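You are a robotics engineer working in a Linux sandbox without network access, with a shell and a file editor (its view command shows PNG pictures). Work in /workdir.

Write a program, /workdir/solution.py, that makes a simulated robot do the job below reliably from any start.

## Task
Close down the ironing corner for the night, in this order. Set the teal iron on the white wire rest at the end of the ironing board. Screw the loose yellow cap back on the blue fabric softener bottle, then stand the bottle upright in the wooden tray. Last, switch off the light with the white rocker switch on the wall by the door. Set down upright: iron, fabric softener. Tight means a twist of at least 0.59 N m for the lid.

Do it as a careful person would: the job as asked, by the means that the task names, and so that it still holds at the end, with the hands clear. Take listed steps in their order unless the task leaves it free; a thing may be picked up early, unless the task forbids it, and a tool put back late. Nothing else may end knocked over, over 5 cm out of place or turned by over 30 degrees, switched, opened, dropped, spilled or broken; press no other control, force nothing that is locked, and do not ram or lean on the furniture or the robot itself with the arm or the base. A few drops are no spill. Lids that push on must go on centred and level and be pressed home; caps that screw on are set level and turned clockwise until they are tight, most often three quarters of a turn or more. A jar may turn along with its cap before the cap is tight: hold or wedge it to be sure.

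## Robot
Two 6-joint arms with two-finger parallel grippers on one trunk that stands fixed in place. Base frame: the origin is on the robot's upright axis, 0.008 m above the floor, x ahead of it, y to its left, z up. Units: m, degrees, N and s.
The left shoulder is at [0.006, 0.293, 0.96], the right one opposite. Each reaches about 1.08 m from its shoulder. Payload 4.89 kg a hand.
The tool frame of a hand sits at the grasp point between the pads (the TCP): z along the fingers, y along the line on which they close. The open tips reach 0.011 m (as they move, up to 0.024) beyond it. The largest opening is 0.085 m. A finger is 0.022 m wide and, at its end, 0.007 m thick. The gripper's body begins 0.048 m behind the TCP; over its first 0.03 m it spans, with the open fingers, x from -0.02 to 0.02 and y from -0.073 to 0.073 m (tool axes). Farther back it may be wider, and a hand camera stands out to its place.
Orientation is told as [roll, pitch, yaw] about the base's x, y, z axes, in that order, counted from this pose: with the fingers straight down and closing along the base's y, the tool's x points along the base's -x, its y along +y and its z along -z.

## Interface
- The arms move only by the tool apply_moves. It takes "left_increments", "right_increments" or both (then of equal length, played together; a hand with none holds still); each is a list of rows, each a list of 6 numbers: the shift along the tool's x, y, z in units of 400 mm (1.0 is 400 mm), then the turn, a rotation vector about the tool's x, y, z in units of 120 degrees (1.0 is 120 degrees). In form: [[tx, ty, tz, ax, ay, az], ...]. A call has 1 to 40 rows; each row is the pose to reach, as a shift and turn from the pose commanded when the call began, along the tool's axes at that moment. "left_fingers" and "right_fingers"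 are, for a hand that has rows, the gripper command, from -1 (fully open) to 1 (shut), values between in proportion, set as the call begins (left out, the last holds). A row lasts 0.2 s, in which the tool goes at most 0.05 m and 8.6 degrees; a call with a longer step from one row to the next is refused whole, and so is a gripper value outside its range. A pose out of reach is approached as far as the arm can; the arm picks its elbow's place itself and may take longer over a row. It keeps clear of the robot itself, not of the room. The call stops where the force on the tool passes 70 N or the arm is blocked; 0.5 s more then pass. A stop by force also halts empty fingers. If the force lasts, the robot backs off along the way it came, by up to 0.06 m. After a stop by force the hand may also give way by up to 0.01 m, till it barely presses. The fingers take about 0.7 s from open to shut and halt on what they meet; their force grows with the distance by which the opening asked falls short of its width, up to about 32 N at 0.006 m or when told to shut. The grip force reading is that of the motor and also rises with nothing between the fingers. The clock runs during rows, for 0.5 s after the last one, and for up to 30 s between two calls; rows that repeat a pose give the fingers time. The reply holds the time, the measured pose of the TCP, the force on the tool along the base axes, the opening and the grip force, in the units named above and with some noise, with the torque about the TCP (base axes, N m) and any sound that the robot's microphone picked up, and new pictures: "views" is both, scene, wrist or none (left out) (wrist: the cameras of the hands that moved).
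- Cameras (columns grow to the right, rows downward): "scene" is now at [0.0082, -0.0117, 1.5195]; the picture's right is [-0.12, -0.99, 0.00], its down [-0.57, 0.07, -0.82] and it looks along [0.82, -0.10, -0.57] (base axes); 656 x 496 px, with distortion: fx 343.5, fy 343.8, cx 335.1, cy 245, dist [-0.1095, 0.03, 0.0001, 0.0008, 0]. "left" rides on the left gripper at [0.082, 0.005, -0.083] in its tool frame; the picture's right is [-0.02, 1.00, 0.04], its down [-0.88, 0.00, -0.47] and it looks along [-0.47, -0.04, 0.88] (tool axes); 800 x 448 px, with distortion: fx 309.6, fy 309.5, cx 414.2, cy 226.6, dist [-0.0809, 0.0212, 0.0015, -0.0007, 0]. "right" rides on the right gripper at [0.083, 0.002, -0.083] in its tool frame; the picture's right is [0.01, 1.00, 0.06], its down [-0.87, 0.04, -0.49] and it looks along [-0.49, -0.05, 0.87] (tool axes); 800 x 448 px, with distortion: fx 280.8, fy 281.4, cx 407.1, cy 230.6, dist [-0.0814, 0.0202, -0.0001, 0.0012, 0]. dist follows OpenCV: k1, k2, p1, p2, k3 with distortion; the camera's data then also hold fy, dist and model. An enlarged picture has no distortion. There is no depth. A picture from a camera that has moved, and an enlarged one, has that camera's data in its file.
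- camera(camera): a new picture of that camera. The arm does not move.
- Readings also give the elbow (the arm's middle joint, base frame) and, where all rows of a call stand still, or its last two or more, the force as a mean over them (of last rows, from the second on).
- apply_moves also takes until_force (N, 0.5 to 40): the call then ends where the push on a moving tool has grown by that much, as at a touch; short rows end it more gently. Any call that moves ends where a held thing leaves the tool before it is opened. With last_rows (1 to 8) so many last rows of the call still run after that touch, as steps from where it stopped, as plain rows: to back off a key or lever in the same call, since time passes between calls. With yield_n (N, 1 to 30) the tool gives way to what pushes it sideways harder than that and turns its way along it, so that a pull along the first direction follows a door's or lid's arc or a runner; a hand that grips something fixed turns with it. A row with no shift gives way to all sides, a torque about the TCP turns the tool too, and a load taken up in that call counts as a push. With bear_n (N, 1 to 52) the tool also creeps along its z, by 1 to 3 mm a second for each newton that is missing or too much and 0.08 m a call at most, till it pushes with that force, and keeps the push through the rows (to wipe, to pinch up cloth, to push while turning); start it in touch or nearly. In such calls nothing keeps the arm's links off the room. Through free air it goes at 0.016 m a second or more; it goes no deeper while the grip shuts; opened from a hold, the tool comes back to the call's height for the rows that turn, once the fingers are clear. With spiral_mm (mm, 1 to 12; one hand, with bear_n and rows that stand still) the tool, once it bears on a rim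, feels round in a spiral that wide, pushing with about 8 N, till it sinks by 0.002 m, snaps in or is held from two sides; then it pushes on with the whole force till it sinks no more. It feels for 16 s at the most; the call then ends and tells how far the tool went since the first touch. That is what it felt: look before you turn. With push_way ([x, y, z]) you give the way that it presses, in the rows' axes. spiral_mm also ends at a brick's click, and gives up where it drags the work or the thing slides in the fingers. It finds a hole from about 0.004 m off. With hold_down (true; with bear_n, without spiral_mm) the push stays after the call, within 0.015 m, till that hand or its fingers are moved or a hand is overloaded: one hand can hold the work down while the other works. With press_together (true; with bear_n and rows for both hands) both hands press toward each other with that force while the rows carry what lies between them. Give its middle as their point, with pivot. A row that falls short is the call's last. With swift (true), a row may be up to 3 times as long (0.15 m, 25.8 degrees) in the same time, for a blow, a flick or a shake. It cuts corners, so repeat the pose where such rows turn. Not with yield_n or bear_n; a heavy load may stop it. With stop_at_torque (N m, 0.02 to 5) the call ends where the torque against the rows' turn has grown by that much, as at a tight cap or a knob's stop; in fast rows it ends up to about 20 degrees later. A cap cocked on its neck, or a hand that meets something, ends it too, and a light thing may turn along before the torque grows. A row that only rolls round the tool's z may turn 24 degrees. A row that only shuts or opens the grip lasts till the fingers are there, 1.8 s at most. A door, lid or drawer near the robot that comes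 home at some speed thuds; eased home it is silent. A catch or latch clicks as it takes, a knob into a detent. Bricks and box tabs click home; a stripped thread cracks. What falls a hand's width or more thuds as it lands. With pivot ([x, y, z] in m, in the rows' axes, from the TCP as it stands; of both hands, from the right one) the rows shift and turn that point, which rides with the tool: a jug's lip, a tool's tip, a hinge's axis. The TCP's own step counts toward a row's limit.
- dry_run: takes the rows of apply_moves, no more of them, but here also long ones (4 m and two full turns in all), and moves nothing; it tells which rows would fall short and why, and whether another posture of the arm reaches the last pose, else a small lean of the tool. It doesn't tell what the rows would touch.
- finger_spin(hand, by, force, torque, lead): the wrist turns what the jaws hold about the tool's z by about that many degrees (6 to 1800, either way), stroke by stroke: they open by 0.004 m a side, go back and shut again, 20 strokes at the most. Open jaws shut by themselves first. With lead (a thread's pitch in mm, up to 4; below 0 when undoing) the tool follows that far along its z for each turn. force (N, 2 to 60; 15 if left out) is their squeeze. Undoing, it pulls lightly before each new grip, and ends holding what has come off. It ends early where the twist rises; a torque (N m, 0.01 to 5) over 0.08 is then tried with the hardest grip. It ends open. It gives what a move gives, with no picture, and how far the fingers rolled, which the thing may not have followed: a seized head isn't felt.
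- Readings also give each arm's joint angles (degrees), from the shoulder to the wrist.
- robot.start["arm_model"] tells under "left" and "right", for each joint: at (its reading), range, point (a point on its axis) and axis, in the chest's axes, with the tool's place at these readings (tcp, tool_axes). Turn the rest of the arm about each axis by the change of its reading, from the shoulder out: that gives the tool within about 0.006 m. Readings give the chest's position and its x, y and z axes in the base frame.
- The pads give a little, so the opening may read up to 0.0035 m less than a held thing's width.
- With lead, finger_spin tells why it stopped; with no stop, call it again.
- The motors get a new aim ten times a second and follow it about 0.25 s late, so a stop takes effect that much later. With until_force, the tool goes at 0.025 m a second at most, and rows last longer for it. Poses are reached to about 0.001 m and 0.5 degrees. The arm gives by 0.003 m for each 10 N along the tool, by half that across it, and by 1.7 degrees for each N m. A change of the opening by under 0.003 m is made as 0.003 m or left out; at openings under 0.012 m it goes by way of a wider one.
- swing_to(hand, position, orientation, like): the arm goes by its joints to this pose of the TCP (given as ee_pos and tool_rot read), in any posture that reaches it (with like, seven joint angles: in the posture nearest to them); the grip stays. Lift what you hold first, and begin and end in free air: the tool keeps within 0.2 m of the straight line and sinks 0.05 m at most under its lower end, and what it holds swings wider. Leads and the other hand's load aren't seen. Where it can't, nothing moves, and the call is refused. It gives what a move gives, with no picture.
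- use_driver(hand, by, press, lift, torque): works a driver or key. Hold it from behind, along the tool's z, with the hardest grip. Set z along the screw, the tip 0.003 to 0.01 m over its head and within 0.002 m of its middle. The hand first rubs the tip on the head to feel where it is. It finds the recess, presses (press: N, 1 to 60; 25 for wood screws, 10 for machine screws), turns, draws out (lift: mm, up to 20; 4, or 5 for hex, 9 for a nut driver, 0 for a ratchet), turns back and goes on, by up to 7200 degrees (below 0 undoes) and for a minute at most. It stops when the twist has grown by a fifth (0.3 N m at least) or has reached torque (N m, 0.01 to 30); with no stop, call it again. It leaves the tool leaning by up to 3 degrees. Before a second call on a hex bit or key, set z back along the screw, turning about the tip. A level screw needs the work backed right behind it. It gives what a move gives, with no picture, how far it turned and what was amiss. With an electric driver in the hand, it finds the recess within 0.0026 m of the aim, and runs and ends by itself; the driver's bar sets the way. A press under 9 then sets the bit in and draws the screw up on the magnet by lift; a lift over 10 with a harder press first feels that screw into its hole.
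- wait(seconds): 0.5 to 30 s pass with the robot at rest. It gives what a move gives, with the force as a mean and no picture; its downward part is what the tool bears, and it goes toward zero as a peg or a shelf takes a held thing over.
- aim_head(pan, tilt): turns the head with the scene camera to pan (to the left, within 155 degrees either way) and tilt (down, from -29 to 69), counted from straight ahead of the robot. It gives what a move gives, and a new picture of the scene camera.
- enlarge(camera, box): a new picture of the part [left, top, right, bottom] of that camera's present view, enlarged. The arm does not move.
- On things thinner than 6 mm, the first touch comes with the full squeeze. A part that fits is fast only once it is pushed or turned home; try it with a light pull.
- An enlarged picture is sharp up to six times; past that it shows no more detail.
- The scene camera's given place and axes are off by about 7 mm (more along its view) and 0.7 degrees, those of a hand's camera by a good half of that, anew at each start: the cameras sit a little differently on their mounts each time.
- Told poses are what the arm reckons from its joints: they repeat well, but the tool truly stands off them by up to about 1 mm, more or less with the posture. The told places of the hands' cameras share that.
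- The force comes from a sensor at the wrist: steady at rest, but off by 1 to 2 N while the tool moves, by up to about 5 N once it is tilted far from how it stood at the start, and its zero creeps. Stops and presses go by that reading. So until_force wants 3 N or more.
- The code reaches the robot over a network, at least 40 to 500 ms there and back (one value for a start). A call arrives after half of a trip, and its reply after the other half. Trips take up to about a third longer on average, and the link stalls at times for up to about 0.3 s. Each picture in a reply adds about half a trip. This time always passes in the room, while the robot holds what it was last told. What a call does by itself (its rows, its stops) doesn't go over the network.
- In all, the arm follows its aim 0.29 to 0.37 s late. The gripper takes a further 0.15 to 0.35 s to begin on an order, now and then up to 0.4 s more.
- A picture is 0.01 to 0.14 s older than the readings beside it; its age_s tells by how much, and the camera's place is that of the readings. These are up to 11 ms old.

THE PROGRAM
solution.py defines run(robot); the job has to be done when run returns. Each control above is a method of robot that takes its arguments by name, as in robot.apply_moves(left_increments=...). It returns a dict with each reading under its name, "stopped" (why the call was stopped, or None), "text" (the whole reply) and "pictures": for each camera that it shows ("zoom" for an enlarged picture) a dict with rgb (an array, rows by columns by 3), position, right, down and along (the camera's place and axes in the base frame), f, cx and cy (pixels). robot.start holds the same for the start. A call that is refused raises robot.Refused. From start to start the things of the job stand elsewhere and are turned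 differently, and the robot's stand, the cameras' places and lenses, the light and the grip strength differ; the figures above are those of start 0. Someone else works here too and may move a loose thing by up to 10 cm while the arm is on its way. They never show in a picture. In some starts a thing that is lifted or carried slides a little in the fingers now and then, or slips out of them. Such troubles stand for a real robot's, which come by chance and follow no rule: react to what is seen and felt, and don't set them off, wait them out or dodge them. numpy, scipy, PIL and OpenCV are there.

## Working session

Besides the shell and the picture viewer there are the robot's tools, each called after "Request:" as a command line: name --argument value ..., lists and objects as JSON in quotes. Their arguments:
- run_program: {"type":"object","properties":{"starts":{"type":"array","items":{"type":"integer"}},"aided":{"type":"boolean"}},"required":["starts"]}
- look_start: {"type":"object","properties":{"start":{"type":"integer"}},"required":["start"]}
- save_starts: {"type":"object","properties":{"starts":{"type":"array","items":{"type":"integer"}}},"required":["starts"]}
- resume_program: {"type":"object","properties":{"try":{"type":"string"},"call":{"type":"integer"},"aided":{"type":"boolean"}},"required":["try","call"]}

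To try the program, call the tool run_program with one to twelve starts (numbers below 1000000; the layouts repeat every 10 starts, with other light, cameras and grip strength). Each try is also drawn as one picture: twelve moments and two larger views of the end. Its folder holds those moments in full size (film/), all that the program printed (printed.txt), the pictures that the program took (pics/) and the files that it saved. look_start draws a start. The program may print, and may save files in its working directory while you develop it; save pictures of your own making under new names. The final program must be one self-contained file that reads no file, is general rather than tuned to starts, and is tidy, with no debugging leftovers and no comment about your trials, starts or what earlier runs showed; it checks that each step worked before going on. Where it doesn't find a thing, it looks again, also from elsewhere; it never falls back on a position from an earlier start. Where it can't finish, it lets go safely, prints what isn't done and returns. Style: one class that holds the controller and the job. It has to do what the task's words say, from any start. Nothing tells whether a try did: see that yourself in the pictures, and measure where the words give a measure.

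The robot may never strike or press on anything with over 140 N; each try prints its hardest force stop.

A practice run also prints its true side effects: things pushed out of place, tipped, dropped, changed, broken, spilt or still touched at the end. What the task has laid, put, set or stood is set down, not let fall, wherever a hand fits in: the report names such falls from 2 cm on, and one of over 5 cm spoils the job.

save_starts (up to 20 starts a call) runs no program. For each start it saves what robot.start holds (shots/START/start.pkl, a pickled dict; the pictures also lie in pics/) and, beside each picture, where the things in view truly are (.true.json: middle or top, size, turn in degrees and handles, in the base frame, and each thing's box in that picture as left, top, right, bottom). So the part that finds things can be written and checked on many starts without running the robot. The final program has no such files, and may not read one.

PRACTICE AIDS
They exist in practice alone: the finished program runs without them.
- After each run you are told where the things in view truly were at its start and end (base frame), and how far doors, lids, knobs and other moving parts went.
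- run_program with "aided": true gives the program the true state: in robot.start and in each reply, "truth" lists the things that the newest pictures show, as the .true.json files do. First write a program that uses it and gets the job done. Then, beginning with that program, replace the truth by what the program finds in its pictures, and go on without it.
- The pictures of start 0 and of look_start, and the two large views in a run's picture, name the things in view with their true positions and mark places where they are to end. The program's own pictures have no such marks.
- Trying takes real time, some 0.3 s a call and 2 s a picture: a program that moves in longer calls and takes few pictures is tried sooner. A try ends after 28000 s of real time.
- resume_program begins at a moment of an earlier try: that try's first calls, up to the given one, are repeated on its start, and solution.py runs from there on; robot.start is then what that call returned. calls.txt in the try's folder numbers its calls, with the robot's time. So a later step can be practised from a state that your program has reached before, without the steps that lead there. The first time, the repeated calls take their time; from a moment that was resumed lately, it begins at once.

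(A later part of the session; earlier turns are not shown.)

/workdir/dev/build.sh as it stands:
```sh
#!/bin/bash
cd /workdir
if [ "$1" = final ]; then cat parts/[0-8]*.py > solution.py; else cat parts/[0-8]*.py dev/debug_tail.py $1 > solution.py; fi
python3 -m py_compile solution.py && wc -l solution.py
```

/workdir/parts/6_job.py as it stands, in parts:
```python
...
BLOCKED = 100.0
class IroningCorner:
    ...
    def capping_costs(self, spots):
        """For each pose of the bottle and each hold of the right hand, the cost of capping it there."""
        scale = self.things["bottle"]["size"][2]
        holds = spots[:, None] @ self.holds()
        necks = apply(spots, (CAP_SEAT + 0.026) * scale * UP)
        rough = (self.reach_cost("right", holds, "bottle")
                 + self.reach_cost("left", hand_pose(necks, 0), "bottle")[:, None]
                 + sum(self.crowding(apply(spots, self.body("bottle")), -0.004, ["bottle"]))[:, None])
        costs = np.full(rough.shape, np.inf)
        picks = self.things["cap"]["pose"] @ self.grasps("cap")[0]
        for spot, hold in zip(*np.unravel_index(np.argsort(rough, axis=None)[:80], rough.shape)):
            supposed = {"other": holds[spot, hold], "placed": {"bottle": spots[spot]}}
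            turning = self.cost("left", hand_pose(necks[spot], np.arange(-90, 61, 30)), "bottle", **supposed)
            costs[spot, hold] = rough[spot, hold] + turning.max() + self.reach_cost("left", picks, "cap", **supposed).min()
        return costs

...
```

```bash
cd /workdir && python3 - <<'E'
def sub(f,a,b,n=1):
    s=open(f).read();assert s.count(a)>=1,(f,a);open(f,'w').write(s.replace(a,b))
f='parts/6_job.py'
sub(f,'''np.argsort(rough, axis=None)[:80], rough.shape)):
''','''np.argsort(rough, axis=None), rough.shape)):
            if rough[spot, hold] >= min(costs.min() + 0.5, BLOCKED):
                break
''')
E
python3 dev/t_plan.py 0 1 2 3 4 5 6 7 8 9 2>&1 | grep -v " iron\| cap " | cut -c1-150
```

```text
0
   bottle left [-82.   0. 160.] from [ 0.45 -0.02] (array([0.15, 0.07, 0.  ]), 150) 1.7s
      route left True 4 [0. 0.] 0.0 0.0s
   bottle right [-30.   0. 110.] from [0.15 0.07] None 0.0s
      route left True 3 [5.3  1.92] 5.3 0.7s
   bottle left [-105.    0.  140.] from [0.15 0.07] (array([0.66, 0.06, 0.01]), -126) 0.3s
      route left True 3 [0.   6.81] 6.8 0.2s
rows 689 calls 66 5
1
   bottle left [-85.   0. 160.] from [ 0.35 -0.09] (array([ 0.36, -0.03,  0.  ]), -165) 2.9s
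   bottle right [ 15.   0. 120.] from [ 0.36 -0.03] None 0.0s
      route left False 3 [0.   2.87] 2.9 0.0s
      route left True 3 [5.31 1.92] 5.3 0.6s
   bottle left [-75.   0. 160.] from [ 0.36 -0.03] (array([ 0.6 , -0.03,  0.01]), -137) 0.3s
      route left True 3 [0.   6.81] 6.8 0.1s
rows 649 calls 65 7
2
   bottle left [-78.   0. 160.] from [ 0.31 -0.05] (array([0.15, 0.1 , 0.  ]), -105) 3.6s
   bottle right [ 75.   0. 110.] from [0.15 0.1 ] None 0.5s
      route left False 4 [0.26 0.02] 0.3 0.1s
      route left True 3 [5.3  1.92] 5.3 0.6s
   bottle left [-75.   0. 160.] from [0.15 0.1 ] (array([0.61, 0.04, 0.01]), -66) 0.3s
      route left True 3 [0.   6.81] 6.8 0.2s
rows 687 calls 66 9
3
   bottle right [-57.   0. 160.] from [ 0.33 -0.01] (array([0.18, 0.1 , 0.  ]), -120) 2.1s
      route right True 4 [0. 0.] 0.0 0.1s
      route right False 3 [0.   3.03] 3.0 0.3s
   bottle right [ 60.   0. 120.] from [0.18 0.1 ] None 0.3s
      route left True 4 [5.64 1.92] 5.6 0.8s
      route right False 3 [3.03 0.  ] 3.0 0.3s
   bottle left [-75.   0. 160.] from [0.18 0.1 ] (array([0.58, 0.07, 0.01]), -94) 0.3s
      route left True 3 [0.   6.81] 6.8 0.2s
      route right False 4 [0.   0.17] 0.2 0.1s
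      route right False 4 [0.13 0.  ] 0.2 0.1s
rows 669 calls 67 6
4
   bottle left [ 17.   0. 160.] from [0.49 0.12] (array([0.18, 0.11, 0.  ]), -120) 2.5s
      route left True 4 [0. 0.] 0.3 0.2s
   bottle right [ 60.   0. 120.] from [0.18 0.11] None 0.4s
      route left True 4 [6.29 1.92] 6.3 0.7s
   bottle left [-30.   0. 140.] from [0.18 0.11] (array([ 0.53, -0.08,  0.01]), -172) 0.3s
      route left True 3 [0.   6.81] 6.8 0.1s
rows 695 calls 64 7
5
   bottle right [-35.   0. 160.] from [ 0.29 -0.15] (array([0.15, 0.1 , 0.  ]), -15) 2.0s
      route right False 4 [0.   0.65] 0.6 0.1s
   bottle right [-15.   0. 110.] from [0.15 0.1 ] None 0.1s
      route left True 3 [5.3  1.92] 5.3 0.5s
      route right False 4 [0.64 0.  ] 0.6 0.1s
   bottle left [-150.    0.  140.] from [0.15 0.1 ] (array([0.7 , 0.04, 0.01]), 116) 0.3s
      route left True 3 [0.   6.81] 6.8 0.2s
rows 695 calls 67 5
6
   bottle right [-40.   0. 160.] from [ 0.32 -0.01] (array([0.15, 0.11, 0.  ]), -15) 1.4s
   bottle right [-15.   0. 110.] from [0.15 0.11] None 0.0s
      route left True 3 [5.3  1.92] 5.3 0.4s
   bottle left [-90.   0. 160.] from [0.15 0.11] (array([0.54, 0.06, 0.01]), 30) 0.3s
      route left True 3 [0.   6.81] 6.8 0.1s
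rows 656 calls 65 4
7
      route left False 3 [0.  5.1] 5.1 0.0s
      route left False 3 [5.1 0. ] 5.1 0.0s
   bottle left [-116.    0.  160.] from [ 0.29 -0.06] (array([0.22, 0.04, 0.  ]), 165) 1.4s
      route right False 3 [0.   4.72] 4.7 0.2s
   bottle right [-15.   0. 120.] from [0.22 0.04] None 0.2s
      route left True 3 [5.45 1.92] 5.5 0.7s
      route right False 3 [4.72 0.  ] 4.7 0.2s
   bottle left [-60.   0. 140.] from [0.22 0.04] (array([ 0.61, -0.06,  0.01]), 179) 0.3s
      route left True 3 [0.   6.82] 6.8 0.1s
rows 644 calls 63 4
8
   bottle left [-13.   0. 160.] from [ 0.44 -0.04] (array([ 0.19, -0.07,  0.  ]), -165) 2.4s
   bottle right [ 15.   0. 110.] from [ 0.19 -0.07] None 0.2s
      route left True 4 [5.3  1.93] 5.3 0.6s
   bottle left [-30.  -0. 140.] from [ 0.19 -0.07] (array([0.72, 0.06, 0.01]), 169) 0.3s
      route left True 3 [0.   6.81] 6.8 0.2s
rows 716 calls 66 6
9
   bottle right [-44.   0. 160.] from [ 0.32 -0.06] (array([0.18, 0.07, 0.  ]), -15) 2.4s
      route right False 4 [0.   0.11] 0.1 0.1s
   bottle right [-15.   0. 120.] from [0.18 0.07] None 0.1s
      route left True 4 [5.31 1.92] 5.3 0.6s
      route right False 4 [0.09 0.  ] 0.1 0.1s
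   bottle left [-30.  -0. 140.] from [0.18 0.07] (array([ 0.58, -0.1 ,  0.01]), -76) 0.3s
      route left True 3 [0.01 6.82] 6.8 0.1s
rows 657 calls 68 6
```

```bash
cd /workdir && dev/build.sh
```

```text
1106 solution.py
```

Request:
run_program --starts '[20,21,22,23,24,25,26,27,28,29,30,31]' --aided true

```text
start 20: the program ran to its end; ended at 391 s after 186 calls; force stops 0; side effects: none; picture: runs/015_start20/film.png
truly, at the start (base frame, m): iron middle [0.698, -0.072, 0.947], turned -40.0 degrees; ironing board iron rest top [0.532, -0.136, 0.853], turned 46.0 degrees; fabric softener middle [0.863, 0.174, 1.003], turned 129.0 degrees; guest amenity tray top [0.949, 0.38, 0.878], turned -80.0 degrees; laundry light switch middle [0.615, -0.386, 1.193], turned to 12.0 degrees (shut -12.0, open 12.0)
truly, at the end (base frame, m): iron middle [0.525, -0.141, 0.929], turned -44.0 degrees; fabric softener middle [0.949, 0.381, 1.009], turned -80.0 degrees; guest amenity tray top [0.949, 0.38, 0.878], turned -80.0 degrees; laundry light switch middle [0.615, -0.386, 1.192], turned to -12.0 degrees (shut -12.0, open 12.0)
truly, parts that move: laundry light switch turns from -12 (shut) to 12 (open) degrees: 12 at the start, -12 to 12 on the way, -12 at the end; iron heat dial turns from 0 (shut) to 270 (open) degrees: 0 at the start, 0 to 0 on the way, 0 at the end; laundry door knob turns from 0 (shut) to 50 (open) degrees: -0 at the start, -0 to -0 on the way, -0 at the end
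0.  2. ] -1d m0.97 | tray [-1.3  1.1 -2. ] 0d m0.94
 > take ['bottle'] call 146
      plan bottle left grasp [-105.   -0.  140.] goal [0.661 0.061 0.004] -125 0.3s
      #152 iron:2 bottle:3 tray:2 iron [-0.9  0.6  0.9] 0d m0.90 | bottle [-0.1  1.1  2. ] -0d m0.94 | tray [-1.3  1.1 -2. ] 0d m0.94
   # 154 330.4 left {'until_force': 8} [0.583, 0.0242, 1.121] F [-0.4, -0.8, 0.7] w 0.0853  
   # 155 333.1 left {'left_fingers': 1.0} [0.5832, 0.024, 1.1213] F [-2.3, -0.9, 0.4] w 0.0493  
 > put ['left'] call 157
      TRUE fabric softener [0.584, 0.022, 1.003] -> [0.584, 0.022, 1.056] yaw -163.0 -164.0 tilt 0
      TRUE lid [0.585, 0.022, 1.121] -> [0.585, 0.022, 1.173] yaw 128.0 128.0 tilt 1
      TRUE fabric softener [0.584, 0.022, 1.056] -> [0.767, 0.202, 1.056] yaw -164.0 -122.0 tilt 0
      TRUE lid [0.585, 0.022, 1.173] -> [0.768, 0.202, 1.173] yaw 128.0 170.0 tilt 0
      TRUE fabric softener [0.767, 0.202, 1.056] -> [0.949, 0.381, 1.055] yaw -122.0 -80.0 tilt 1
      TRUE lid [0.768, 0.202, 1.173] -> [0.95, 0.382, 1.172] yaw 170.0 -148.0 tilt 1
      TRUE fabric softener [0.949, 0.381, 1.055] -> [0.949, 0.382, 1.028] yaw -80.0 -80.0 tilt 1
      TRUE lid [0.95, 0.382, 1.172] -> [0.95, 0.383, 1.145] yaw -148.0 -148.0 tilt 1
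      #164 iron:1 tray:3 iron [-0.9  0.6  0.9] 0d m0.90 | bottle [-1.3 -0.9  3. ] 0d m0.94 | tray [-1.3  1.1 -2. ] 0d m0.94
      TRUE fabric softener [0.949, 0.382, 1.028] -> [0.95, 0.381, 1.009] yaw -80.0 -80.0 tilt 0
      TRUE lid [0.95, 0.383, 1.145] -> [0.95, 0.382, 1.126] yaw -148.0 -148.0 tilt 0
   # 165 352.1 left {'until_force': 10} [0.9474, 0.3808, 1.1273] F [0.3, 0.8, -4.7] w 0.0493 stopped in row 8 (left hand): the force on the tool changed by as much as was asked; the commanded pose now li 
   # 167 355.3 left {'left_fingers': -1.0} [0.9476, 0.3815, 1.1275] F [0.3, 0.9, 0.0] w 0.0853  
      #171 iron:1 bottle:2 tray:1 iron [-0.9  0.6  0.9] 0d m0.90 | bottle [-0.6  1.3  1. ] -0d m0.97 | tray [-1.3  1.1 -2. ] 0d m0.94
 > switch_off [] call 171
   # 175 369.0 right {'right_fingers': 1.0} [0.3167, -0.2225, 1.4572] F [-0.3, 1.0, -0.6] w 0.0  
   # 180 379.5 right {'until_force': 12} [0.5883, -0.3717, 1.1833] F [-3.2, 7.1, -1.6] w 0.0 stopped in row 9 (right hand): the force on the tool changed by as much as was asked; the commanded pose now l {'heard': 'click'}
   # 184 385.2 right {'right_fingers': -1.0} [0.5337, -0.3189, 1.1841] F [-0.6, 4.0, -0.3] w 0.0853  
The ironing corner is closed down.
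cpu 16 calls 186 pictures 49

start 21: the program ran to its end; ended at 381 s after 183 calls; force stops 0; side effects: none; picture: runs/015_start21/film.png
truly, at the start (base frame, m): iron middle [0.498, 0.057, 0.959], turned 125.0 degrees; ironing board iron rest top [0.457, -0.053, 0.864], turned 50.0 degrees; fabric softener middle [0.747, 0.155, 1.015], turned -140.0 degrees; guest amenity tray top [0.871, 0.388, 0.889], turned -87.0 degrees; laundry light switch middle [0.654, -0.28, 1.205], turned to 12.0 degrees (shut -12.0, open 12.0); iron heat dial middle [0.489, 0.069, 0.962], turned to 0.0 degrees (shut 0.0, open 270.0)
truly, at the end (base frame, m): iron middle [0.451, -0.059, 0.941], turned 140.0 degrees; fabric softener middle [0.866, 0.391, 1.02], turned -89.0 degrees; guest amenity tray top [0.871, 0.388, 0.889], turned -87.0 degrees; laundry light switch middle [0.654, -0.28, 1.204], turned to -12.0 degrees (shut -12.0, open 12.0)
truly, parts that move: laundry light switch turns from -12 (shut) to 12 (open) degrees: 12 at the start, -12 to 12 on the way, -12 at the end; iron heat dial turns from 0 (shut) to 270 (open) degrees: 0 at the start, 0 to 0 on the way, 0 at the end; laundry door knob turns from 0 (shut) to 50 (open) degrees: -0 at the start, -0 to -0 on the way, -0 at the end
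 | bottle [ 2.3 -1.5  3. ] 0d m0.94 | tray [-3.  -0.7  0.6] 0d m0.94
 > take ['bottle'] call 144
      plan bottle left grasp [-75.  -1. 158.] goal [ 0.602 -0.029  0.006] 44 0.3s
      #150 iron:9 bottle:7 tray:1 iron [ 1.5 -1.   0.6] 0d m0.93 | bottle [-1.9  0.7  3. ] 3d m0.95 | tray [-3.  -0.7  0.6] 0d m0.94
   # 152 326.5 left {'until_force': 8} [0.7097, 0.2021, 1.1342] F [-1.2, 1.4, 0.7] w 0.0852  
   # 153 329.2 left {'left_fingers': 1.0} [0.7093, 0.202, 1.1346] F [-2.0, -0.2, 1.0] w 0.0496  
 > put ['left'] call 155
      TRUE fabric softener [0.715, 0.199, 1.015] -> [0.715, 0.199, 1.067] yaw -115.0 -115.0 tilt 0
      TRUE lid [0.715, 0.199, 1.132] -> [0.715, 0.199, 1.184] yaw 119.0 119.0 tilt 0
      TRUE fabric softener [0.715, 0.199, 1.067] -> [0.87, 0.39, 1.067] yaw -115.0 -89.0 tilt 2
      TRUE lid [0.715, 0.199, 1.184] -> [0.873, 0.388, 1.184] yaw 119.0 145.0 tilt 2
      TRUE fabric softener [0.87, 0.39, 1.067] -> [0.87, 0.39, 1.04] yaw -89.0 -89.0 tilt 2
      TRUE lid [0.873, 0.388, 1.184] -> [0.873, 0.388, 1.158] yaw 145.0 145.0 tilt 2
      #161 iron:8 tray:2 iron [ 1.5 -1.   0.6] 0d m0.93 | bottle [-2.  -2.7  5.7] 2d m0.95 | tray [-3.  -0.7  0.6] 0d m0.94
      TRUE fabric softener [0.87, 0.39, 1.041] -> [0.87, 0.39, 1.021] yaw -89.0 -89.0 tilt 2
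      TRUE lid [0.873, 0.388, 1.158] -> [0.873, 0.388, 1.138] yaw 145.0 145.0 tilt 2
   # 162 343.9 left {'until_force': 10} [0.8672, 0.3883, 1.1409] F [-0.5, 1.1, -4.6] w 0.0496 stopped in row 8 (left hand): the force on the tool changed by as much as was asked; the commanded pose now li 
      TRUE fabric softener [0.87, 0.39, 1.021] -> [0.866, 0.391, 1.02] yaw -89.0 -89.0 tilt 0
      TRUE lid [0.873, 0.388, 1.138] -> [0.866, 0.391, 1.138] yaw 145.0 145.0 tilt 0
   # 164 347.2 left {'left_fingers': -1.0} [0.8673, 0.3883, 1.1409] F [-0.2, 0.0, 0.2] w 0.0852  
      #168 iron:8 bottle:7 tray:4 iron [ 1.5 -1.   0.6] 0d m0.93 | bottle [1.7 0.7 3.7] -2d m0.95 | tray [-3.  -0.7  0.6] 0d m0.94
 > switch_off [] call 168
   # 172 360.3 right {'right_fingers': 1.0} [0.3216, -0.2216, 1.4602] F [-0.4, -0.4, -0.1] w 0.0  
   # 177 370.6 right {'until_force': 12} [0.6266, -0.2683, 1.1959] F [-3.3, 2.4, -2.2] w 0.0 stopped in row 9 (right hand): the force on the tool changed by as much as was asked; the commanded pose now l {'heard': 'click'}
   # 181 376.4 right {'right_fingers': -1.0} [0.5678, -0.2197, 1.1956] F [-1.1, 0.5, -0.8] w 0.0852  
The ironing corner is closed down.
cpu 19 calls 183 pictures 49

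start 22: the program ran to its end; ended at 389 s after 184 calls; force stops 0; side effects: none; picture: runs/015_start22/film.png
truly, at the start (base frame, m): iron middle [0.524, 0.119, 0.955], turned -57.0 degrees; ironing board iron rest top [0.461, -0.038, 0.861], turned 48.0 degrees; fabric softener middle [0.707, 0.156, 1.011], turned -75.0 degrees; guest amenity tray top [0.842, 0.442, 0.886], turned -18.0 degrees; laundry light switch middle [0.663, -0.382, 1.201], turned to 12.0 degrees (shut -12.0, open 12.0)
truly, at the end (base frame, m): iron middle [0.454, -0.043, 0.937], turned -42.0 degrees; fabric softener middle [0.844, 0.442, 1.018], turned -16.0 degrees; guest amenity tray top [0.842, 0.442, 0.886], turned -18.0 degrees; laundry light switch middle [0.663, -0.382, 1.2], turned to -12.0 degrees (shut -12.0, open 12.0)
truly, parts that move: laundry light switch turns from -12 (shut) to 12 (open) degrees: 12 at the start, -12 to 12 on the way, -12 at the end; iron heat dial turns from 0 (shut) to 270 (open) degrees: 0 at the start, 0 to 0 on the way, 0 at the end; laundry door knob turns from 0 (shut) to 50 (open) degrees: -0 at the start, -0 to -0 on the way, -0 at the end
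ttle [ 2.9 -3.8  4.8] 1d m0.94 | tray [-0.5 -1.1  1.2] -1d m0.95
 > take ['bottle'] call 144
      plan bottle left grasp [-74.  -0. 160.] goal [0.611 0.036 0.006] 113 0.3s
      #150 iron:1 bottle:6 tray:2 iron [ 0.8 -2.3  2. ] -0d m0.92 | bottle [-0.4 -1.   4.8] -2d m0.93 | tray [-0.5 -1.1  1.2] -1d m0.95
   # 152 332.0 left {'until_force': 8} [0.4799, 0.1468, 1.1295] F [-0.6, 0.5, 0.5] w 0.0853  
   # 153 334.5 left {'left_fingers': 1.0} [0.4797, 0.1467, 1.1298] F [-1.5, 0.5, 0.5] w 0.0487  
 > put ['left'] call 155
      TRUE fabric softener [0.48, 0.147, 1.011] -> [0.48, 0.147, 1.107] yaw -57.0 -56.0 tilt 0
      TRUE lid [0.48, 0.147, 1.128] -> [0.48, 0.147, 1.224] yaw 123.0 123.0 tilt 0
      TRUE fabric softener [0.48, 0.147, 1.107] -> [0.67, 0.301, 1.107] yaw -56.0 -35.0 tilt 0
      TRUE lid [0.48, 0.147, 1.224] -> [0.669, 0.301, 1.224] yaw 123.0 144.0 tilt 0
      TRUE fabric softener [0.67, 0.301, 1.107] -> [0.843, 0.442, 1.106] yaw -35.0 -16.0 tilt 1
      TRUE lid [0.669, 0.301, 1.224] -> [0.842, 0.441, 1.223] yaw 144.0 163.0 tilt 1
      TRUE fabric softener [0.843, 0.442, 1.106] -> [0.842, 0.442, 1.035] yaw -16.0 -16.0 tilt 1
      TRUE lid [0.842, 0.441, 1.223] -> [0.841, 0.441, 1.152] yaw 163.0 163.0 tilt 1
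      #162 iron:1 tray:3 iron [ 0.8 -2.3  2. ] -0d m0.92 | bottle [-0.5 -1.1  7.2] -3d m0.93 | tray [-0.5 -1.1  1.2] -1d m0.95
      TRUE fabric softener [0.842, 0.442, 1.035] -> [0.843, 0.442, 1.018] yaw -16.0 -16.0 tilt 0
      TRUE lid [0.841, 0.441, 1.152] -> [0.842, 0.441, 1.135] yaw 163.0 164.0 tilt 0
   # 163 353.0 left {'until_force': 10} [0.8424, 0.4411, 1.1366] F [-0.5, 0.1, -4.6] w 0.0487 stopped in row 8 (left hand): the force on the tool changed by as much as was asked; the commanded pose now li 
   # 165 356.0 left {'left_fingers': -1.0} [0.8414, 0.4409, 1.1366] F [-0.8, 0.3, 0.3] w 0.0853  
      #169 iron:1 bottle:5 tray:2 iron [ 0.8 -2.3  2. ] -0d m0.92 | bottle [1.3 0.2 4.2] -2d m0.95 | tray [-0.5 -1.1  1.2] -1d m0.95
 > switch_off [] call 169
   # 173 368.1 right {'right_fingers': 1.0} [0.3192, -0.2202, 1.4597] F [0.4, 0.3, 0.0] w 0.0  
   # 178 378.1 right {'until_force': 12} [0.6365, -0.3685, 1.1929] F [-2.4, 1.8, 1.4] w 0.0 stopped in row 9 (right hand): the force on the tool changed by as much as was asked; the commanded pose now l {'heard': 'click'}
   # 182 383.5 right {'right_fingers': -1.0} [0.5796, -0.3187, 1.194] F [-1.2, -0.2, 1.7] w 0.0853  
The ironing corner is closed down.
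cpu 22 calls 184 pictures 49

start 23: the program ran to its end; ended at 372 s after 184 calls; force stops 0; side effects: none; picture: runs/015_start23/film.png
truly, at the start (base frame, m): iron middle [0.539, -0.089, 0.96], turned 134.0 degrees; ironing board iron rest top [0.453, -0.193, 0.866], turned 39.0 degrees; fabric softener middle [0.719, 0.009, 1.016], turned -138.0 degrees; guest amenity tray top [0.859, 0.22, 0.891], turned -55.0 degrees; laundry light switch middle [0.585, -0.469, 1.206], turned to 12.0 degrees (shut -12.0, open 12.0); iron heat dial middle [0.529, -0.079, 0.964], turned to 0.0 degrees (shut 0.0, open 270.0)
truly, at the end (base frame, m): iron middle [0.446, -0.198, 0.942], turned 129.0 degrees; fabric softener middle [0.86, 0.221, 1.022], turned -57.0 degrees; guest amenity tray top [0.859, 0.22, 0.891], turned -55.0 degrees; laundry light switch middle [0.585, -0.469, 1.205], turned to -12.0 degrees (shut -12.0, open 12.0)
truly, parts that move: laundry light switch turns from -12 (shut) to 12 (open) degrees: 12 at the start, -12 to 12 on the way, -12 at the end; iron heat dial turns from 0 (shut) to 270 (open) degrees: 0 at the start, 0 to 0 on the way, 0 at the end; laundry door knob turns from 0 (shut) to 50 (open) degrees: -0 at the start, -0 to -0 on the way, -0 at the end
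 m0.95 | bottle [ 1.  -0.3  2.3] 4d m0.95 | tray [ 0.4 -0.3 -2.6] -0d m0.96
 > take ['bottle'] call 142
      plan bottle left grasp [-61.  -0. 160.] goal [0.576 0.069 0.004] 86 0.3s
      #148 iron:3 bottle:5 tray:0 iron [ 0.9 -1.  -0. ] 1d m0.95 | bottle [-1.3  0.1  2.3] 1d m0.92 | tray [ 0.4 -0.3 -2.6] -0d m0.96
   # 150 315.9 left {'until_force': 8} [0.5299, 0.0059, 1.1354] F [0.7, -0.7, -1.4] w 0.0851  
   # 151 318.3 left {'left_fingers': 1.0} [0.5298, 0.0059, 1.1355] F [0.8, -0.7, -1.4] w 0.0496  
 > put ['left'] call 153
      TRUE fabric softener [0.531, 0.005, 1.016] -> [0.53, 0.005, 1.067] yaw -86.0 -86.0 tilt 0
      TRUE lid [0.531, 0.005, 1.133] -> [0.531, 0.005, 1.184] yaw 115.0 115.0 tilt 0
      TRUE fabric softener [0.53, 0.005, 1.067] -> [0.695, 0.112, 1.068] yaw -86.0 -71.0 tilt 0
      TRUE lid [0.531, 0.005, 1.184] -> [0.696, 0.112, 1.185] yaw 115.0 130.0 tilt 0
      TRUE fabric softener [0.695, 0.112, 1.068] -> [0.861, 0.22, 1.068] yaw -71.0 -56.0 tilt 1
      TRUE lid [0.696, 0.112, 1.185] -> [0.862, 0.22, 1.185] yaw 130.0 144.0 tilt 1
      TRUE fabric softener [0.861, 0.22, 1.068] -> [0.86, 0.22, 1.04] yaw -56.0 -56.0 tilt 1
      TRUE lid [0.862, 0.22, 1.185] -> [0.861, 0.22, 1.157] yaw 144.0 144.0 tilt 1
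      #160 iron:4 tray:5 iron [ 0.9 -1.  -0. ] 1d m0.95 | bottle [-0.6 -0.3  4.4] 1d m0.92 | tray [ 0.4 -0.3 -2.6] -0d m0.96
      TRUE fabric softener [0.86, 0.22, 1.04] -> [0.86, 0.221, 1.022] yaw -56.0 -56.0 tilt 0
      TRUE lid [0.861, 0.22, 1.157] -> [0.861, 0.22, 1.139] yaw 144.0 144.0 tilt 0
   # 161 334.2 left {'until_force': 10} [0.8598, 0.2202, 1.1418] F [0.4, 0.2, -6.2] w 0.0496 stopped in row 8 (left hand): the force on the tool changed by as much as was asked; the commanded pose now li 
   # 163 337.1 left {'left_fingers': -1.0} [0.8599, 0.2202, 1.1417] F [0.1, -1.0, -1.5] w 0.0851  
      #167 iron:4 bottle:8 tray:4 iron [ 0.9 -1.  -0. ] 1d m0.95 | bottle [3.3 0.9 0.4] -2d m0.94 | tray [ 0.4 -0.3 -2.6] -0d m0.96
 > switch_off [] call 167
   # 171 348.8 right {'right_fingers': 1.0} [0.3205, -0.2169, 1.4606] F [1.0, -0.7, 0.7] w 0.0  
   # 177 360.4 right {'until_force': 12} [0.5593, -0.4541, 1.197] F [-0.3, -0.3, -0.2] w 0.0 stopped in row 9 (right hand): the force on the tool changed by as much as was asked; the commanded pose now l {'heard': 'click'}
   # 181 365.3 right {'right_fingers': -1.0} [0.511, -0.3946, 1.1974] F [0.9, -2.7, 0.8] w 0.0851  
The ironing corner is closed down.
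cpu 19 calls 184 pictures 49

start 24: the program ran to its end; ended at 348 s after 184 calls; force stops 0; side effects: none; picture: runs/015_start24/film.png
truly, at the start (base frame, m): iron middle [0.754, 0.028, 0.947], turned -146.0 degrees; ironing board iron rest top [0.541, -0.058, 0.853], turned 50.0 degrees; fabric softener middle [0.761, 0.4, 1.003], turned 7.0 degrees; guest amenity tray top [0.946, 0.3, 0.878], turned 58.0 degrees; laundry light switch middle [0.655, -0.387, 1.193], turned to 12.0 degrees (shut -12.0, open 12.0)
truly, at the end (base frame, m): iron middle [0.535, -0.064, 0.929], turned 141.0 degrees; fabric softener middle [0.943, 0.301, 1.009], turned -124.0 degrees; laundry light switch middle [0.655, -0.387, 1.192], turned to -12.0 degrees (shut -12.0, open 12.0)
truly, parts that move: laundry light switch turns from -12 (shut) to 12 (open) degrees: 12 at the start, -12 to 12 on the way, -12 at the end; iron heat dial turns from 0 (shut) to 270 (open) degrees: 0 at the start, 0 to 0 on the way, 0 at the end; laundry door knob turns from 0 (shut) to 50 (open) degrees: -0 at the start, -0 to -0 on the way, -0 at the end
.8] 1d m0.95 | bottle [-1.6 -3.1  4. ] 3d m0.95 | tray [-4.4 -3.6  2.1] 1d m0.94
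 > take ['bottle'] call 144
      plan bottle left grasp [-30.  -0. 140.] goal [ 0.53  -0.081  0.006] -172 0.3s
      #150 iron:3 bottle:1 tray:4 iron [-1.7 -0.7  2.8] 1d m0.95 | bottle [-0.7 -2.   4. ] 3d m0.94 | tray [-4.4 -3.6  2.1] 1d m0.94
   # 152 296.5 left {'until_force': 8} [0.5793, 0.149, 1.1224] F [1.5, -0.5, -1.8] w 0.0848  
   # 153 298.9 left {'left_fingers': 1.0} [0.5791, 0.1493, 1.1225] F [1.0, 0.1, -1.8] w 0.0488  
 > put ['left'] call 155
      TRUE fabric softener [0.579, 0.149, 1.003] -> [0.58, 0.149, 1.1] yaw -72.0 -72.0 tilt 0
      TRUE lid [0.579, 0.149, 1.12] -> [0.579, 0.149, 1.218] yaw 126.0 125.0 tilt 0
      TRUE fabric softener [0.58, 0.149, 1.1] -> [0.761, 0.224, 1.102] yaw -72.0 -98.0 tilt 1
      TRUE lid [0.579, 0.149, 1.218] -> [0.76, 0.224, 1.219] yaw 125.0 99.0 tilt 1
      TRUE fabric softener [0.761, 0.224, 1.102] -> [0.942, 0.3, 1.102] yaw -98.0 -124.0 tilt 1
      TRUE lid [0.76, 0.224, 1.219] -> [0.941, 0.299, 1.219] yaw 99.0 74.0 tilt 1
      TRUE fabric softener [0.942, 0.3, 1.102] -> [0.942, 0.3, 1.031] yaw -124.0 -124.0 tilt 1
      TRUE lid [0.941, 0.299, 1.219] -> [0.941, 0.299, 1.148] yaw 74.0 73.0 tilt 1
      #162 iron:3 tray:3 iron [-1.7 -0.7  2.8] 1d m0.95 | bottle [-0.4 -3.6  5.1] 3d m0.94 | tray [-4.4 -3.6  2.1] 1d m0.94
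      TRUE fabric softener [0.942, 0.3, 1.03] -> [0.942, 0.3, 1.009] yaw -124.0 -124.0 tilt 1
      TRUE lid [0.941, 0.299, 1.148] -> [0.942, 0.299, 1.127] yaw 73.0 73.0 tilt 1
   # 163 315.1 left {'until_force': 10} [0.9416, 0.2978, 1.1287] F [2.2, 0.2, -5.4] w 0.0488 stopped in row 9 (left hand): the force on the tool changed by as much as was asked; the commanded pose now li 
   # 165 317.9 left {'left_fingers': -1.0} [0.9417, 0.2978, 1.1288] F [1.9, 0.0, -0.2] w 0.0852  
      #169 iron:3 bottle:6 tray:4 iron [-1.7 -0.7  2.8] 1d m0.95 | bottle [-2.5 -2.   5.1] -1d m0.96 | tray [-4.4 -3.6  2.1] 1d m0.94
 > switch_off [] call 169
   # 173 328.9 right {'right_fingers': 1.0} [0.3207, -0.2183, 1.4625] F [0.5, 0.2, -0.1] w 0.0  
   # 178 338.3 right {'until_force': 12} [0.6269, -0.3762, 1.184] F [-1.6, 1.7, 0.0] w 0.0 stopped in row 9 (right hand): the force on the tool changed by as much as was asked; the commanded pose now l {'heard': 'click'}
   # 182 343.1 right {'right_fingers': -1.0} [0.5675, -0.3272, 1.1853] F [1.1, -0.3, 1.2] w 0.0852  
The ironing corner is closed down.
cpu 21 calls 184 pictures 49

start 25: the program ran to its end; ended at 409 s after 183 calls; force stops 0; side effects: none; picture: runs/015_start25/film.png
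truly, at the start (base frame, m): iron middle [0.583, -0.01, 0.95], turned -36.0 degrees; ironing board iron rest top [0.482, -0.126, 0.856], turned 43.0 degrees; fabric softener middle [0.799, -0.041, 1.006], turned 38.0 degrees; guest amenity tray top [0.961, 0.38, 0.881], turned -21.0 degrees; laundry light switch middle [0.667, -0.36, 1.196], turned to 12.0 degrees (shut -12.0, open 12.0)
truly, at the end (base frame, m): iron middle [0.474, -0.128, 0.932], turned -47.0 degrees; fabric softener middle [0.96, 0.383, 1.012], turned -22.0 degrees; guest amenity tray top [0.961, 0.38, 0.881], turned -21.0 degrees; laundry light switch middle [0.667, -0.36, 1.195], turned to -12.0 degrees (shut -12.0, open 12.0)
truly, parts that move: laundry light switch turns from -12 (shut) to 12 (open) degrees: 12 at the start, -12 to 12 on the way, -12 at the end; iron heat dial turns from 0 (shut) to 270 (open) degrees: 0 at the start, 0 to 0 on the way, 0 at the end; laundry door knob turns from 0 (shut) to 50 (open) degrees: -0 at the start, -0 to -0 on the way, -0 at the end
90 | bottle [-2.9 -3.1  2.3] 4d m0.96 | tray [ 0.7  1.4 -1.1] -1d m0.94
 > take ['bottle'] call 143
      plan bottle left grasp [-31.  -1. 140.] goal [0.697 0.043 0.006] -65 0.3s
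      #149 iron:2 bottle:8 tray:7 iron [ 0.4 -0.5 -0.4] 0d m0.90 | bottle [ 0.8 -0.7  2.3] -1d m0.93 | tray [ 0.7  1.4 -1.1] -1d m0.94
   # 151 346.6 left {'until_force': 8} [0.5227, 0.0593, 1.1251] F [-1.1, 0.8, -1.7] w 0.0848  
   # 152 348.9 left {'left_fingers': 1.0} [0.523, 0.059, 1.1242] F [-0.9, -0.2, -1.3] w 0.0491  
 > put ['left'] call 154
      TRUE fabric softener [0.522, 0.059, 1.006] -> [0.522, 0.059, 1.057] yaw 23.0 23.0 tilt 0
      TRUE lid [0.522, 0.059, 1.123] -> [0.522, 0.059, 1.174] yaw 114.0 114.0 tilt 0
      TRUE fabric softener [0.522, 0.059, 1.057] -> [0.742, 0.22, 1.058] yaw 23.0 1.0 tilt 0
      TRUE lid [0.522, 0.059, 1.174] -> [0.742, 0.22, 1.175] yaw 114.0 91.0 tilt 0
      TRUE fabric softener [0.742, 0.22, 1.058] -> [0.961, 0.382, 1.059] yaw 1.0 -21.0 tilt 1
      TRUE lid [0.742, 0.22, 1.175] -> [0.962, 0.381, 1.176] yaw 91.0 70.0 tilt 1
      TRUE fabric softener [0.961, 0.382, 1.059] -> [0.961, 0.382, 1.032] yaw -21.0 -22.0 tilt 1
      TRUE lid [0.962, 0.381, 1.176] -> [0.962, 0.381, 1.149] yaw 70.0 69.0 tilt 1
      #161 iron:1 tray:2 iron [ 0.4 -0.5 -0.4] 0d m0.90 | bottle [ 0.7 -0.6  2.9] 0d m0.93 | tray [ 0.7  1.4 -1.1] -1d m0.94
      TRUE fabric softener [0.961, 0.382, 1.032] -> [0.961, 0.382, 1.013] yaw -22.0 -22.0 tilt 0
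      TRUE lid [0.962, 0.381, 1.149] -> [0.961, 0.381, 1.13] yaw 69.0 69.0 tilt 0
   # 162 369.0 left {'until_force': 10} [0.9614, 0.3816, 1.1312] F [-1.0, 1.0, -6.3] w 0.0488 stopped in row 9 (left hand): the force on the tool changed by as much as was asked; the commanded pose now li 
   # 164 372.4 left {'left_fingers': -1.0} [0.9615, 0.3816, 1.1313] F [-1.3, 0.6, -1.4] w 0.0852  
      #168 iron:1 bottle:4 tray:3 iron [ 0.4 -0.5 -0.4] 0d m0.90 | bottle [-1.4  0.7  1.9] 0d m0.96 | tray [ 0.7  1.4 -1.1] -1d m0.94
 > switch_off [] call 168
   # 172 386.4 right {'right_fingers': 1.0} [0.3193, -0.221, 1.4595] F [-0.3, -0.6, -0.6] w 0.0  
   # 177 397.4 right {'until_force': 12} [0.642, -0.3445, 1.1868] F [-1.3, 1.1, -1.2] w 0.0 stopped in row 9 (right hand): the force on the tool changed by as much as was asked; the commanded pose now l {'heard': 'click'}
   # 181 403.4 right {'right_fingers': -1.0} [0.5883, -0.2887, 1.1876] F [-0.7, -1.3, -0.4] w 0.0852  
The ironing corner is closed down.
cpu 18 calls 183 pictures 49

start 26: the program ran to its end; ended at 504 s after 245 calls; force stops 0; side effects: none; picture: runs/015_start26/film.png
truly, at the start (base frame, m): iron middle [0.613, -0.069, 0.964], turned -37.0 degrees; ironing board iron rest top [0.484, -0.181, 0.87], turned 39.0 degrees; fabric softener middle [0.738, 0.008, 1.02], turned -16.0 degrees; guest amenity tray top [0.863, 0.212, 0.894], turned -111.0 degrees; laundry light switch middle [0.644, -0.435, 1.21], turned to 12.0 degrees (shut -12.0, open 12.0)
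truly, at the end (base frame, m): iron middle [0.476, -0.183, 0.946], turned -51.0 degrees; fabric softener middle [0.861, 0.217, 1.026], turned 71.0 degrees; guest amenity tray top [0.863, 0.212, 0.894], turned -111.0 degrees; laundry light switch middle [0.644, -0.435, 1.209], turned to -12.0 degrees (shut -12.0, open 12.0)
truly, parts that move: laundry light switch turns from -12 (shut) to 12 (open) degrees: 12 at the start, -12 to 12 on the way, -12 at the end; iron heat dial turns from 0 (shut) to 270 (open) degrees: 0 at the start, 0 to 0 on the way, 0 at the end; laundry door knob turns from 0 (shut) to 50 (open) degrees: -0 at the start, -0 to -0 on the way, -0 at the end
> take ['bottle'] call 205
      plan bottle left grasp [-90.  -1. 159.] goal [0.541 0.064 0.005] 30 0.4s
      #211 iron:3 bottle:7 tray:2 iron [1.5 0.5 0.7] 1d m0.88 | bottle [-0.2  1.1  2.9] -2d m0.91 | tray [-1.9  1.   0.9] 0d m0.95
   # 213 444.4 left {'until_force': 8} [0.535, 0.0028, 1.1385] F [0.1, -0.3, -0.5] w 0.0853  
   # 214 447.3 left {'left_fingers': 1.0} [0.5349, 0.0023, 1.139] F [-2.1, -1.4, 2.5] w 0.0496  
 > put ['left'] call 216
      TRUE fabric softener [0.535, -0.002, 1.021] -> [0.537, -0.001, 1.072] yaw 22.0 22.0 tilt 0
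      TRUE lid [0.537, -0.001, 1.138] -> [0.537, -0.001, 1.189] yaw 115.0 115.0 tilt 0
      TRUE fabric softener [0.537, -0.001, 1.072] -> [0.71, 0.112, 1.072] yaw 22.0 48.0 tilt 0
      TRUE lid [0.537, -0.001, 1.189] -> [0.71, 0.111, 1.189] yaw 115.0 141.0 tilt 0
      TRUE fabric softener [0.71, 0.112, 1.072] -> [0.863, 0.214, 1.072] yaw 48.0 71.0 tilt 1
      TRUE lid [0.71, 0.111, 1.189] -> [0.865, 0.212, 1.189] yaw 141.0 165.0 tilt 2
      TRUE fabric softener [0.863, 0.214, 1.072] -> [0.863, 0.214, 1.043] yaw 71.0 71.0 tilt 1
      TRUE lid [0.865, 0.212, 1.189] -> [0.865, 0.212, 1.16] yaw 165.0 165.0 tilt 1
      #223 iron:1 tray:2 iron [1.5 0.5 0.7] 1d m0.88 | bottle [-1.9 -1.   7.9] -2d m0.91 | tray [-1.9  1.  -0.1] 0d m0.95
      TRUE fabric softener [0.863, 0.214, 1.043] -> [0.863, 0.214, 1.027] yaw 71.0 71.0 tilt 1
      TRUE lid [0.865, 0.212, 1.16] -> [0.865, 0.212, 1.144] yaw 165.0 165.0 tilt 1
   # 224 464.9 left {'until_force': 10} [0.8611, 0.2128, 1.145] F [0.1, -0.8, -5.3] w 0.0496 stopped in row 8 (left hand): the force on the tool changed by as much as was asked; the commanded pose now li 
      TRUE lid [0.865, 0.212, 1.144] -> [0.861, 0.217, 1.143] yaw 165.0 165.0 tilt 0
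   # 226 468.2 left {'left_fingers': -1.0} [0.8612, 0.2128, 1.145] F [-0.2, -0.8, -1.0] w 0.0853  
      #230 iron:1 bottle:6 tray:3 iron [1.5 0.5 0.7] 1d m0.88 | bottle [0.8 1.1 3.9] 0d m0.93 | tray [-1.9  1.  -0.1] 0d m0.95
 > switch_off [] call 230
   # 234 482.0 right {'right_fingers': 1.0} [0.3205, -0.2224, 1.4589] F [0.4, 0.4, -0.3] w 0.0  
   # 239 493.1 right {'until_force': 12} [0.62, -0.4177, 1.2023] F [-0.5, 2.4, -2.4] w 0.0 stopped in row 10 (right hand): the force on the tool changed by as much as was asked; the commanded pose now  {'heard': 'click'}
   # 243 498.9 right {'right_fingers': -1.0} [0.5698, -0.3571, 1.2025] F [0.8, 0.2, -1.6] w 0.0853  
The ironing corner is closed down.
cpu 30 calls 245 pictures 68

start 27: the program ran to its end; ended at 350 s after 181 calls; force stops 0; side effects: none; picture: runs/015_start27/film.png
truly, at the start (base frame, m): iron middle [0.695, 0.196, 0.957], turned -41.0 degrees; ironing board iron rest top [0.576, 0.057, 0.863], turned 51.0 degrees; fabric softener middle [0.805, 0.251, 1.013], turned 130.0 degrees; guest amenity tray top [1.007, 0.489, 0.888], turned -130.0 degrees; laundry light switch middle [0.671, -0.297, 1.203], turned to 12.0 degrees (shut -12.0, open 12.0)
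truly, at the end (base frame, m): iron middle [0.569, 0.053, 0.939], turned -39.0 degrees; fabric softener middle [1.004, 0.488, 1.019], turned -131.0 degrees; laundry light switch middle [0.671, -0.297, 1.202], turned to -12.0 degrees (shut -12.0, open 12.0)
truly, parts that move: laundry light switch turns from -12 (shut) to 12 (open) degrees: 12 at the start, -12 to 12 on the way, -12 at the end; iron heat dial turns from 0 (shut) to 270 (open) degrees: 0 at the start, 0 to 0 on the way, 0 at the end; laundry door knob turns from 0 (shut) to 50 (open) degrees: -0 at the start, -0 to -0 on the way, -0 at the end
0.1  2.2] -1d m0.97 | tray [-2.1 -1.3  0.8] 0d m0.95
 > take ['bottle'] call 140
      plan bottle left grasp [-49.  -1. 141.] goal [ 0.605 -0.062  0.007] 179 0.3s
      #146 iron:2 bottle:2 tray:1 iron [ 0.2 -0.4 -0.3] 0d m0.94 | bottle [0.4 0.8 2.2] 0d m0.93 | tray [-2.1 -1.3  0.8] 0d m0.95
   # 148 296.8 left {'until_force': 8} [0.6897, 0.2529, 1.1312] F [0.3, -0.4, 1.3] w 0.0853  
   # 149 299.3 left {'left_fingers': 1.0} [0.6894, 0.2529, 1.1314] F [0.2, -1.4, 1.5] w 0.0493  
 > put ['left'] call 151
      TRUE fabric softener [0.687, 0.252, 1.013] -> [0.687, 0.253, 1.066] yaw -147.0 -147.0 tilt 0
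      TRUE lid [0.687, 0.252, 1.13] -> [0.687, 0.253, 1.183] yaw -172.0 -172.0 tilt 0
      TRUE fabric softener [0.687, 0.253, 1.066] -> [0.845, 0.37, 1.065] yaw -147.0 -139.0 tilt 0
      TRUE lid [0.687, 0.253, 1.183] -> [0.845, 0.37, 1.183] yaw -172.0 -164.0 tilt 0
      TRUE fabric softener [0.845, 0.37, 1.065] -> [1.003, 0.488, 1.066] yaw -139.0 -130.0 tilt 1
      TRUE lid [0.845, 0.37, 1.183] -> [1.002, 0.488, 1.183] yaw -164.0 -155.0 tilt 1
      TRUE fabric softener [1.003, 0.488, 1.066] -> [1.003, 0.488, 1.04] yaw -130.0 -130.0 tilt 1
      TRUE lid [1.002, 0.488, 1.183] -> [1.002, 0.488, 1.157] yaw -155.0 -155.0 tilt 1
      #158 iron:2 tray:3 iron [ 0.2 -0.4 -0.3] 0d m0.94 | bottle [ 1.9 -0.3  3.8] 0d m0.93 | tray [-2.1 -1.3  0.8] 0d m0.95
      TRUE fabric softener [1.003, 0.488, 1.04] -> [1.003, 0.488, 1.019] yaw -130.0 -131.0 tilt 0
      TRUE lid [1.002, 0.488, 1.157] -> [1.003, 0.488, 1.137] yaw -155.0 -156.0 tilt 0
   # 159 314.6 left {'until_force': 10} [1.0044, 0.4889, 1.1374] F [0.8, -1.0, -3.6] w 0.049 stopped in row 9 (left hand): the force on the tool changed by as much as was asked; the commanded pose now li 
   # 161 317.4 left {'left_fingers': -1.0} [1.0045, 0.4891, 1.1374] F [0.7, -0.9, 0.9] w 0.0847  
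      #165 iron:2 bottle:3 tray:4 iron [ 0.2 -0.4 -0.3] 0d m0.94 | bottle [-1.  -0.5  3.8] 0d m0.96 | tray [-2.1 -1.3  0.8] 0d m0.95
 > switch_off [] call 165
   # 170 331.0 right {'right_fingers': 1.0} [0.3224, -0.2216, 1.4606] F [0.8, 0.0, 0.4] w 0.0  
   # 175 340.4 right {'until_force': 12} [0.6433, -0.286, 1.1951] F [0.4, 1.3, 0.6] w 0.0 stopped in row 9 (right hand): the force on the tool changed by as much as was asked; the commanded pose now l {'heard': 'click'}
   # 179 345.2 right {'right_fingers': -1.0} [0.5848, -0.2381, 1.1947] F [2.8, -0.4, 0.7] w 0.0853  
The ironing corner is closed down.
cpu 16 calls 181 pictures 49

start 28: the program ran to its end; ended at 408 s after 186 calls; force stops 0; side effects: none; picture: runs/015_start28/film.png
truly, at the start (base frame, m): iron middle [0.612, 0.003, 0.955], turned 93.0 degrees; ironing board iron rest top [0.459, -0.072, 0.86], turned 41.0 degrees; fabric softener middle [0.818, 0.186, 1.011], turned -32.0 degrees; guest amenity tray top [0.963, 0.447, 0.885], turned -150.0 degrees; laundry light switch middle [0.583, -0.402, 1.201], turned to 12.0 degrees (shut -12.0, open 12.0)
truly, at the end (base frame, m): iron middle [0.454, -0.077, 0.937], turned 130.0 degrees; fabric softener middle [0.962, 0.448, 1.017], turned -150.0 degrees; guest amenity tray top [0.963, 0.447, 0.885], turned -150.0 degrees; laundry light switch middle [0.583, -0.402, 1.2], turned to -12.0 degrees (shut -12.0, open 12.0)
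truly, parts that move: laundry light switch turns from -12 (shut) to 12 (open) degrees: 12 at the start, -12 to 12 on the way, -12 at the end; iron heat dial turns from 0 (shut) to 270 (open) degrees: 0 at the start, 0 to 0 on the way, 0 at the end; laundry door knob turns from 0 (shut) to 50 (open) degrees: -0 at the start, -0 to -0 on the way, -0 at the end
 call 145
      plan bottle left grasp [-43.  -1. 139.] goal [0.722 0.064 0.003] 170 0.3s
      #151 iron:1 bottle:4 tray:2 iron [0.4 0.2 1.2] 2d m0.95 | bottle [0.3 0.  1.7] -2d m0.97 | tray [ 2.3  0.1 -2.3] 0d m0.94
   # 153 346.2 left {'until_force': 8} [0.6439, -0.0013, 1.1297] F [-2.0, -0.4, -0.3] w 0.0853  
   # 154 348.3 left {'left_fingers': 1.0} [0.6435, -0.002, 1.1299] F [-2.5, -1.6, -0.3] w 0.0491  
 > put ['left'] call 156
      TRUE fabric softener [0.645, -0.003, 1.011] -> [0.645, -0.003, 1.064] yaw -122.0 -122.0 tilt 0
      TRUE lid [0.645, -0.002, 1.128] -> [0.645, -0.002, 1.181] yaw 104.0 104.0 tilt 0
      TRUE fabric softener [0.645, -0.003, 1.064] -> [0.807, 0.222, 1.066] yaw -122.0 -135.0 tilt 0
      TRUE lid [0.645, -0.002, 1.181] -> [0.806, 0.222, 1.183] yaw 104.0 91.0 tilt 0
      TRUE fabric softener [0.807, 0.222, 1.066] -> [0.966, 0.447, 1.066] yaw -135.0 -149.0 tilt 1
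      TRUE lid [0.806, 0.222, 1.183] -> [0.967, 0.446, 1.183] yaw 91.0 77.0 tilt 1
      TRUE fabric softener [0.966, 0.447, 1.066] -> [0.965, 0.447, 1.036] yaw -149.0 -149.0 tilt 1
      TRUE lid [0.967, 0.446, 1.183] -> [0.967, 0.446, 1.153] yaw 77.0 77.0 tilt 1
      #163 iron:2 tray:3 iron [0.4 0.2 1.2] 2d m0.95 | bottle [0.3 0.1 2.7] -1d m0.97 | tray [ 2.3  0.1 -2.3] 0d m0.94
      TRUE fabric softener [0.965, 0.447, 1.036] -> [0.965, 0.447, 1.017] yaw -149.0 -150.0 tilt 1
      TRUE lid [0.967, 0.446, 1.153] -> [0.967, 0.446, 1.134] yaw 76.0 76.0 tilt 1
   # 164 367.8 left {'until_force': 10} [0.9657, 0.4463, 1.1359] F [-1.7, -0.6, -4.2] w 0.0489 stopped in row 8 (left hand): the force on the tool changed by as much as was asked; the commanded pose now li 
      TRUE lid [0.967, 0.446, 1.134] -> [0.962, 0.448, 1.134] yaw 76.0 76.0 tilt 0
   # 166 371.0 left {'left_fingers': -1.0} [0.9658, 0.4463, 1.1359] F [-1.0, -1.0, 0.1] w 0.0853  
      #170 iron:2 bottle:4 tray:3 iron [0.4 0.2 1.2] 2d m0.95 | bottle [1.1 0.1 0.7] -1d m0.95 | tray [ 2.3  0.1 -2.3] 0d m0.94
 > switch_off [] call 170
   # 175 385.5 right {'right_fingers': 1.0} [0.3188, -0.2211, 1.4598] F [0.5, 0.7, 0.3] w 0.0  
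   # 180 396.4 right {'until_force': 12} [0.5577, -0.3863, 1.1923] F [1.0, 5.7, 2.0] w 0.0 stopped in row 10 (right hand): the force on the tool changed by as much as was asked; the commanded pose now  {'heard': 'click'}
   # 184 402.6 right {'right_fingers': -1.0} [0.5066, -0.3276, 1.192] F [3.4, 2.7, 2.8] w 0.0853  
The ironing corner is closed down.
cpu 20 calls 186 pictures 49

start 29: the program ran to its end; ended at 413 s after 185 calls; force stops 0; side effects: none; picture: runs/015_start29/film.png
truly, at the start (base frame, m): iron middle [0.579, -0.009, 0.96], turned -61.0 degrees; ironing board iron rest top [0.432, -0.124, 0.865], turned 40.0 degrees; fabric softener middle [0.719, 0.032, 1.015], turned -34.0 degrees; guest amenity tray top [0.943, 0.169, 0.89], turned 144.0 degrees; laundry light switch middle [0.59, -0.38, 1.205], turned to 12.0 degrees (shut -12.0, open 12.0)
truly, at the end (base frame, m): iron middle [0.425, -0.127, 0.941], turned -50.0 degrees; fabric softener middle [0.949, 0.173, 1.022], turned 145.0 degrees; guest amenity tray top [0.943, 0.169, 0.89], turned 144.0 degrees; laundry light switch middle [0.59, -0.38, 1.204], turned to -12.0 degrees (shut -12.0, open 12.0)
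truly, parts that move: laundry light switch turns from -12 (shut) to 12 (open) degrees: 12 at the start, -12 to 12 on the way, -12 at the end; iron heat dial turns from 0 (shut) to 270 (open) degrees: 0 at the start, 0 to 0 on the way, 0 at the end; laundry door knob turns from 0 (shut) to 50 (open) degrees: -0 at the start, -0 to -0 on the way, -0 at the end
0d m0.90 | bottle [ 1.4 -0.7  4.1] 0d m0.96 | tray [ 4.4  2.9 -1.7] 1d m0.95
 > take ['bottle'] call 144
      plan bottle left grasp [-147.   -0.  140.] goal [ 0.584 -0.105  0.003] 105 0.3s
      #151 iron:2 bottle:3 tray:3 iron [ 1.2 -0.2  1.5] -0d m0.90 | bottle [1.  1.4 4.1] -0d m0.90 | tray [ 4.4  2.9 -1.7] 1d m0.95
   # 153 352.4 left {'until_force': 8} [0.5312, 0.0507, 1.1334] F [-0.5, -1.0, -1.9] w 0.0852  
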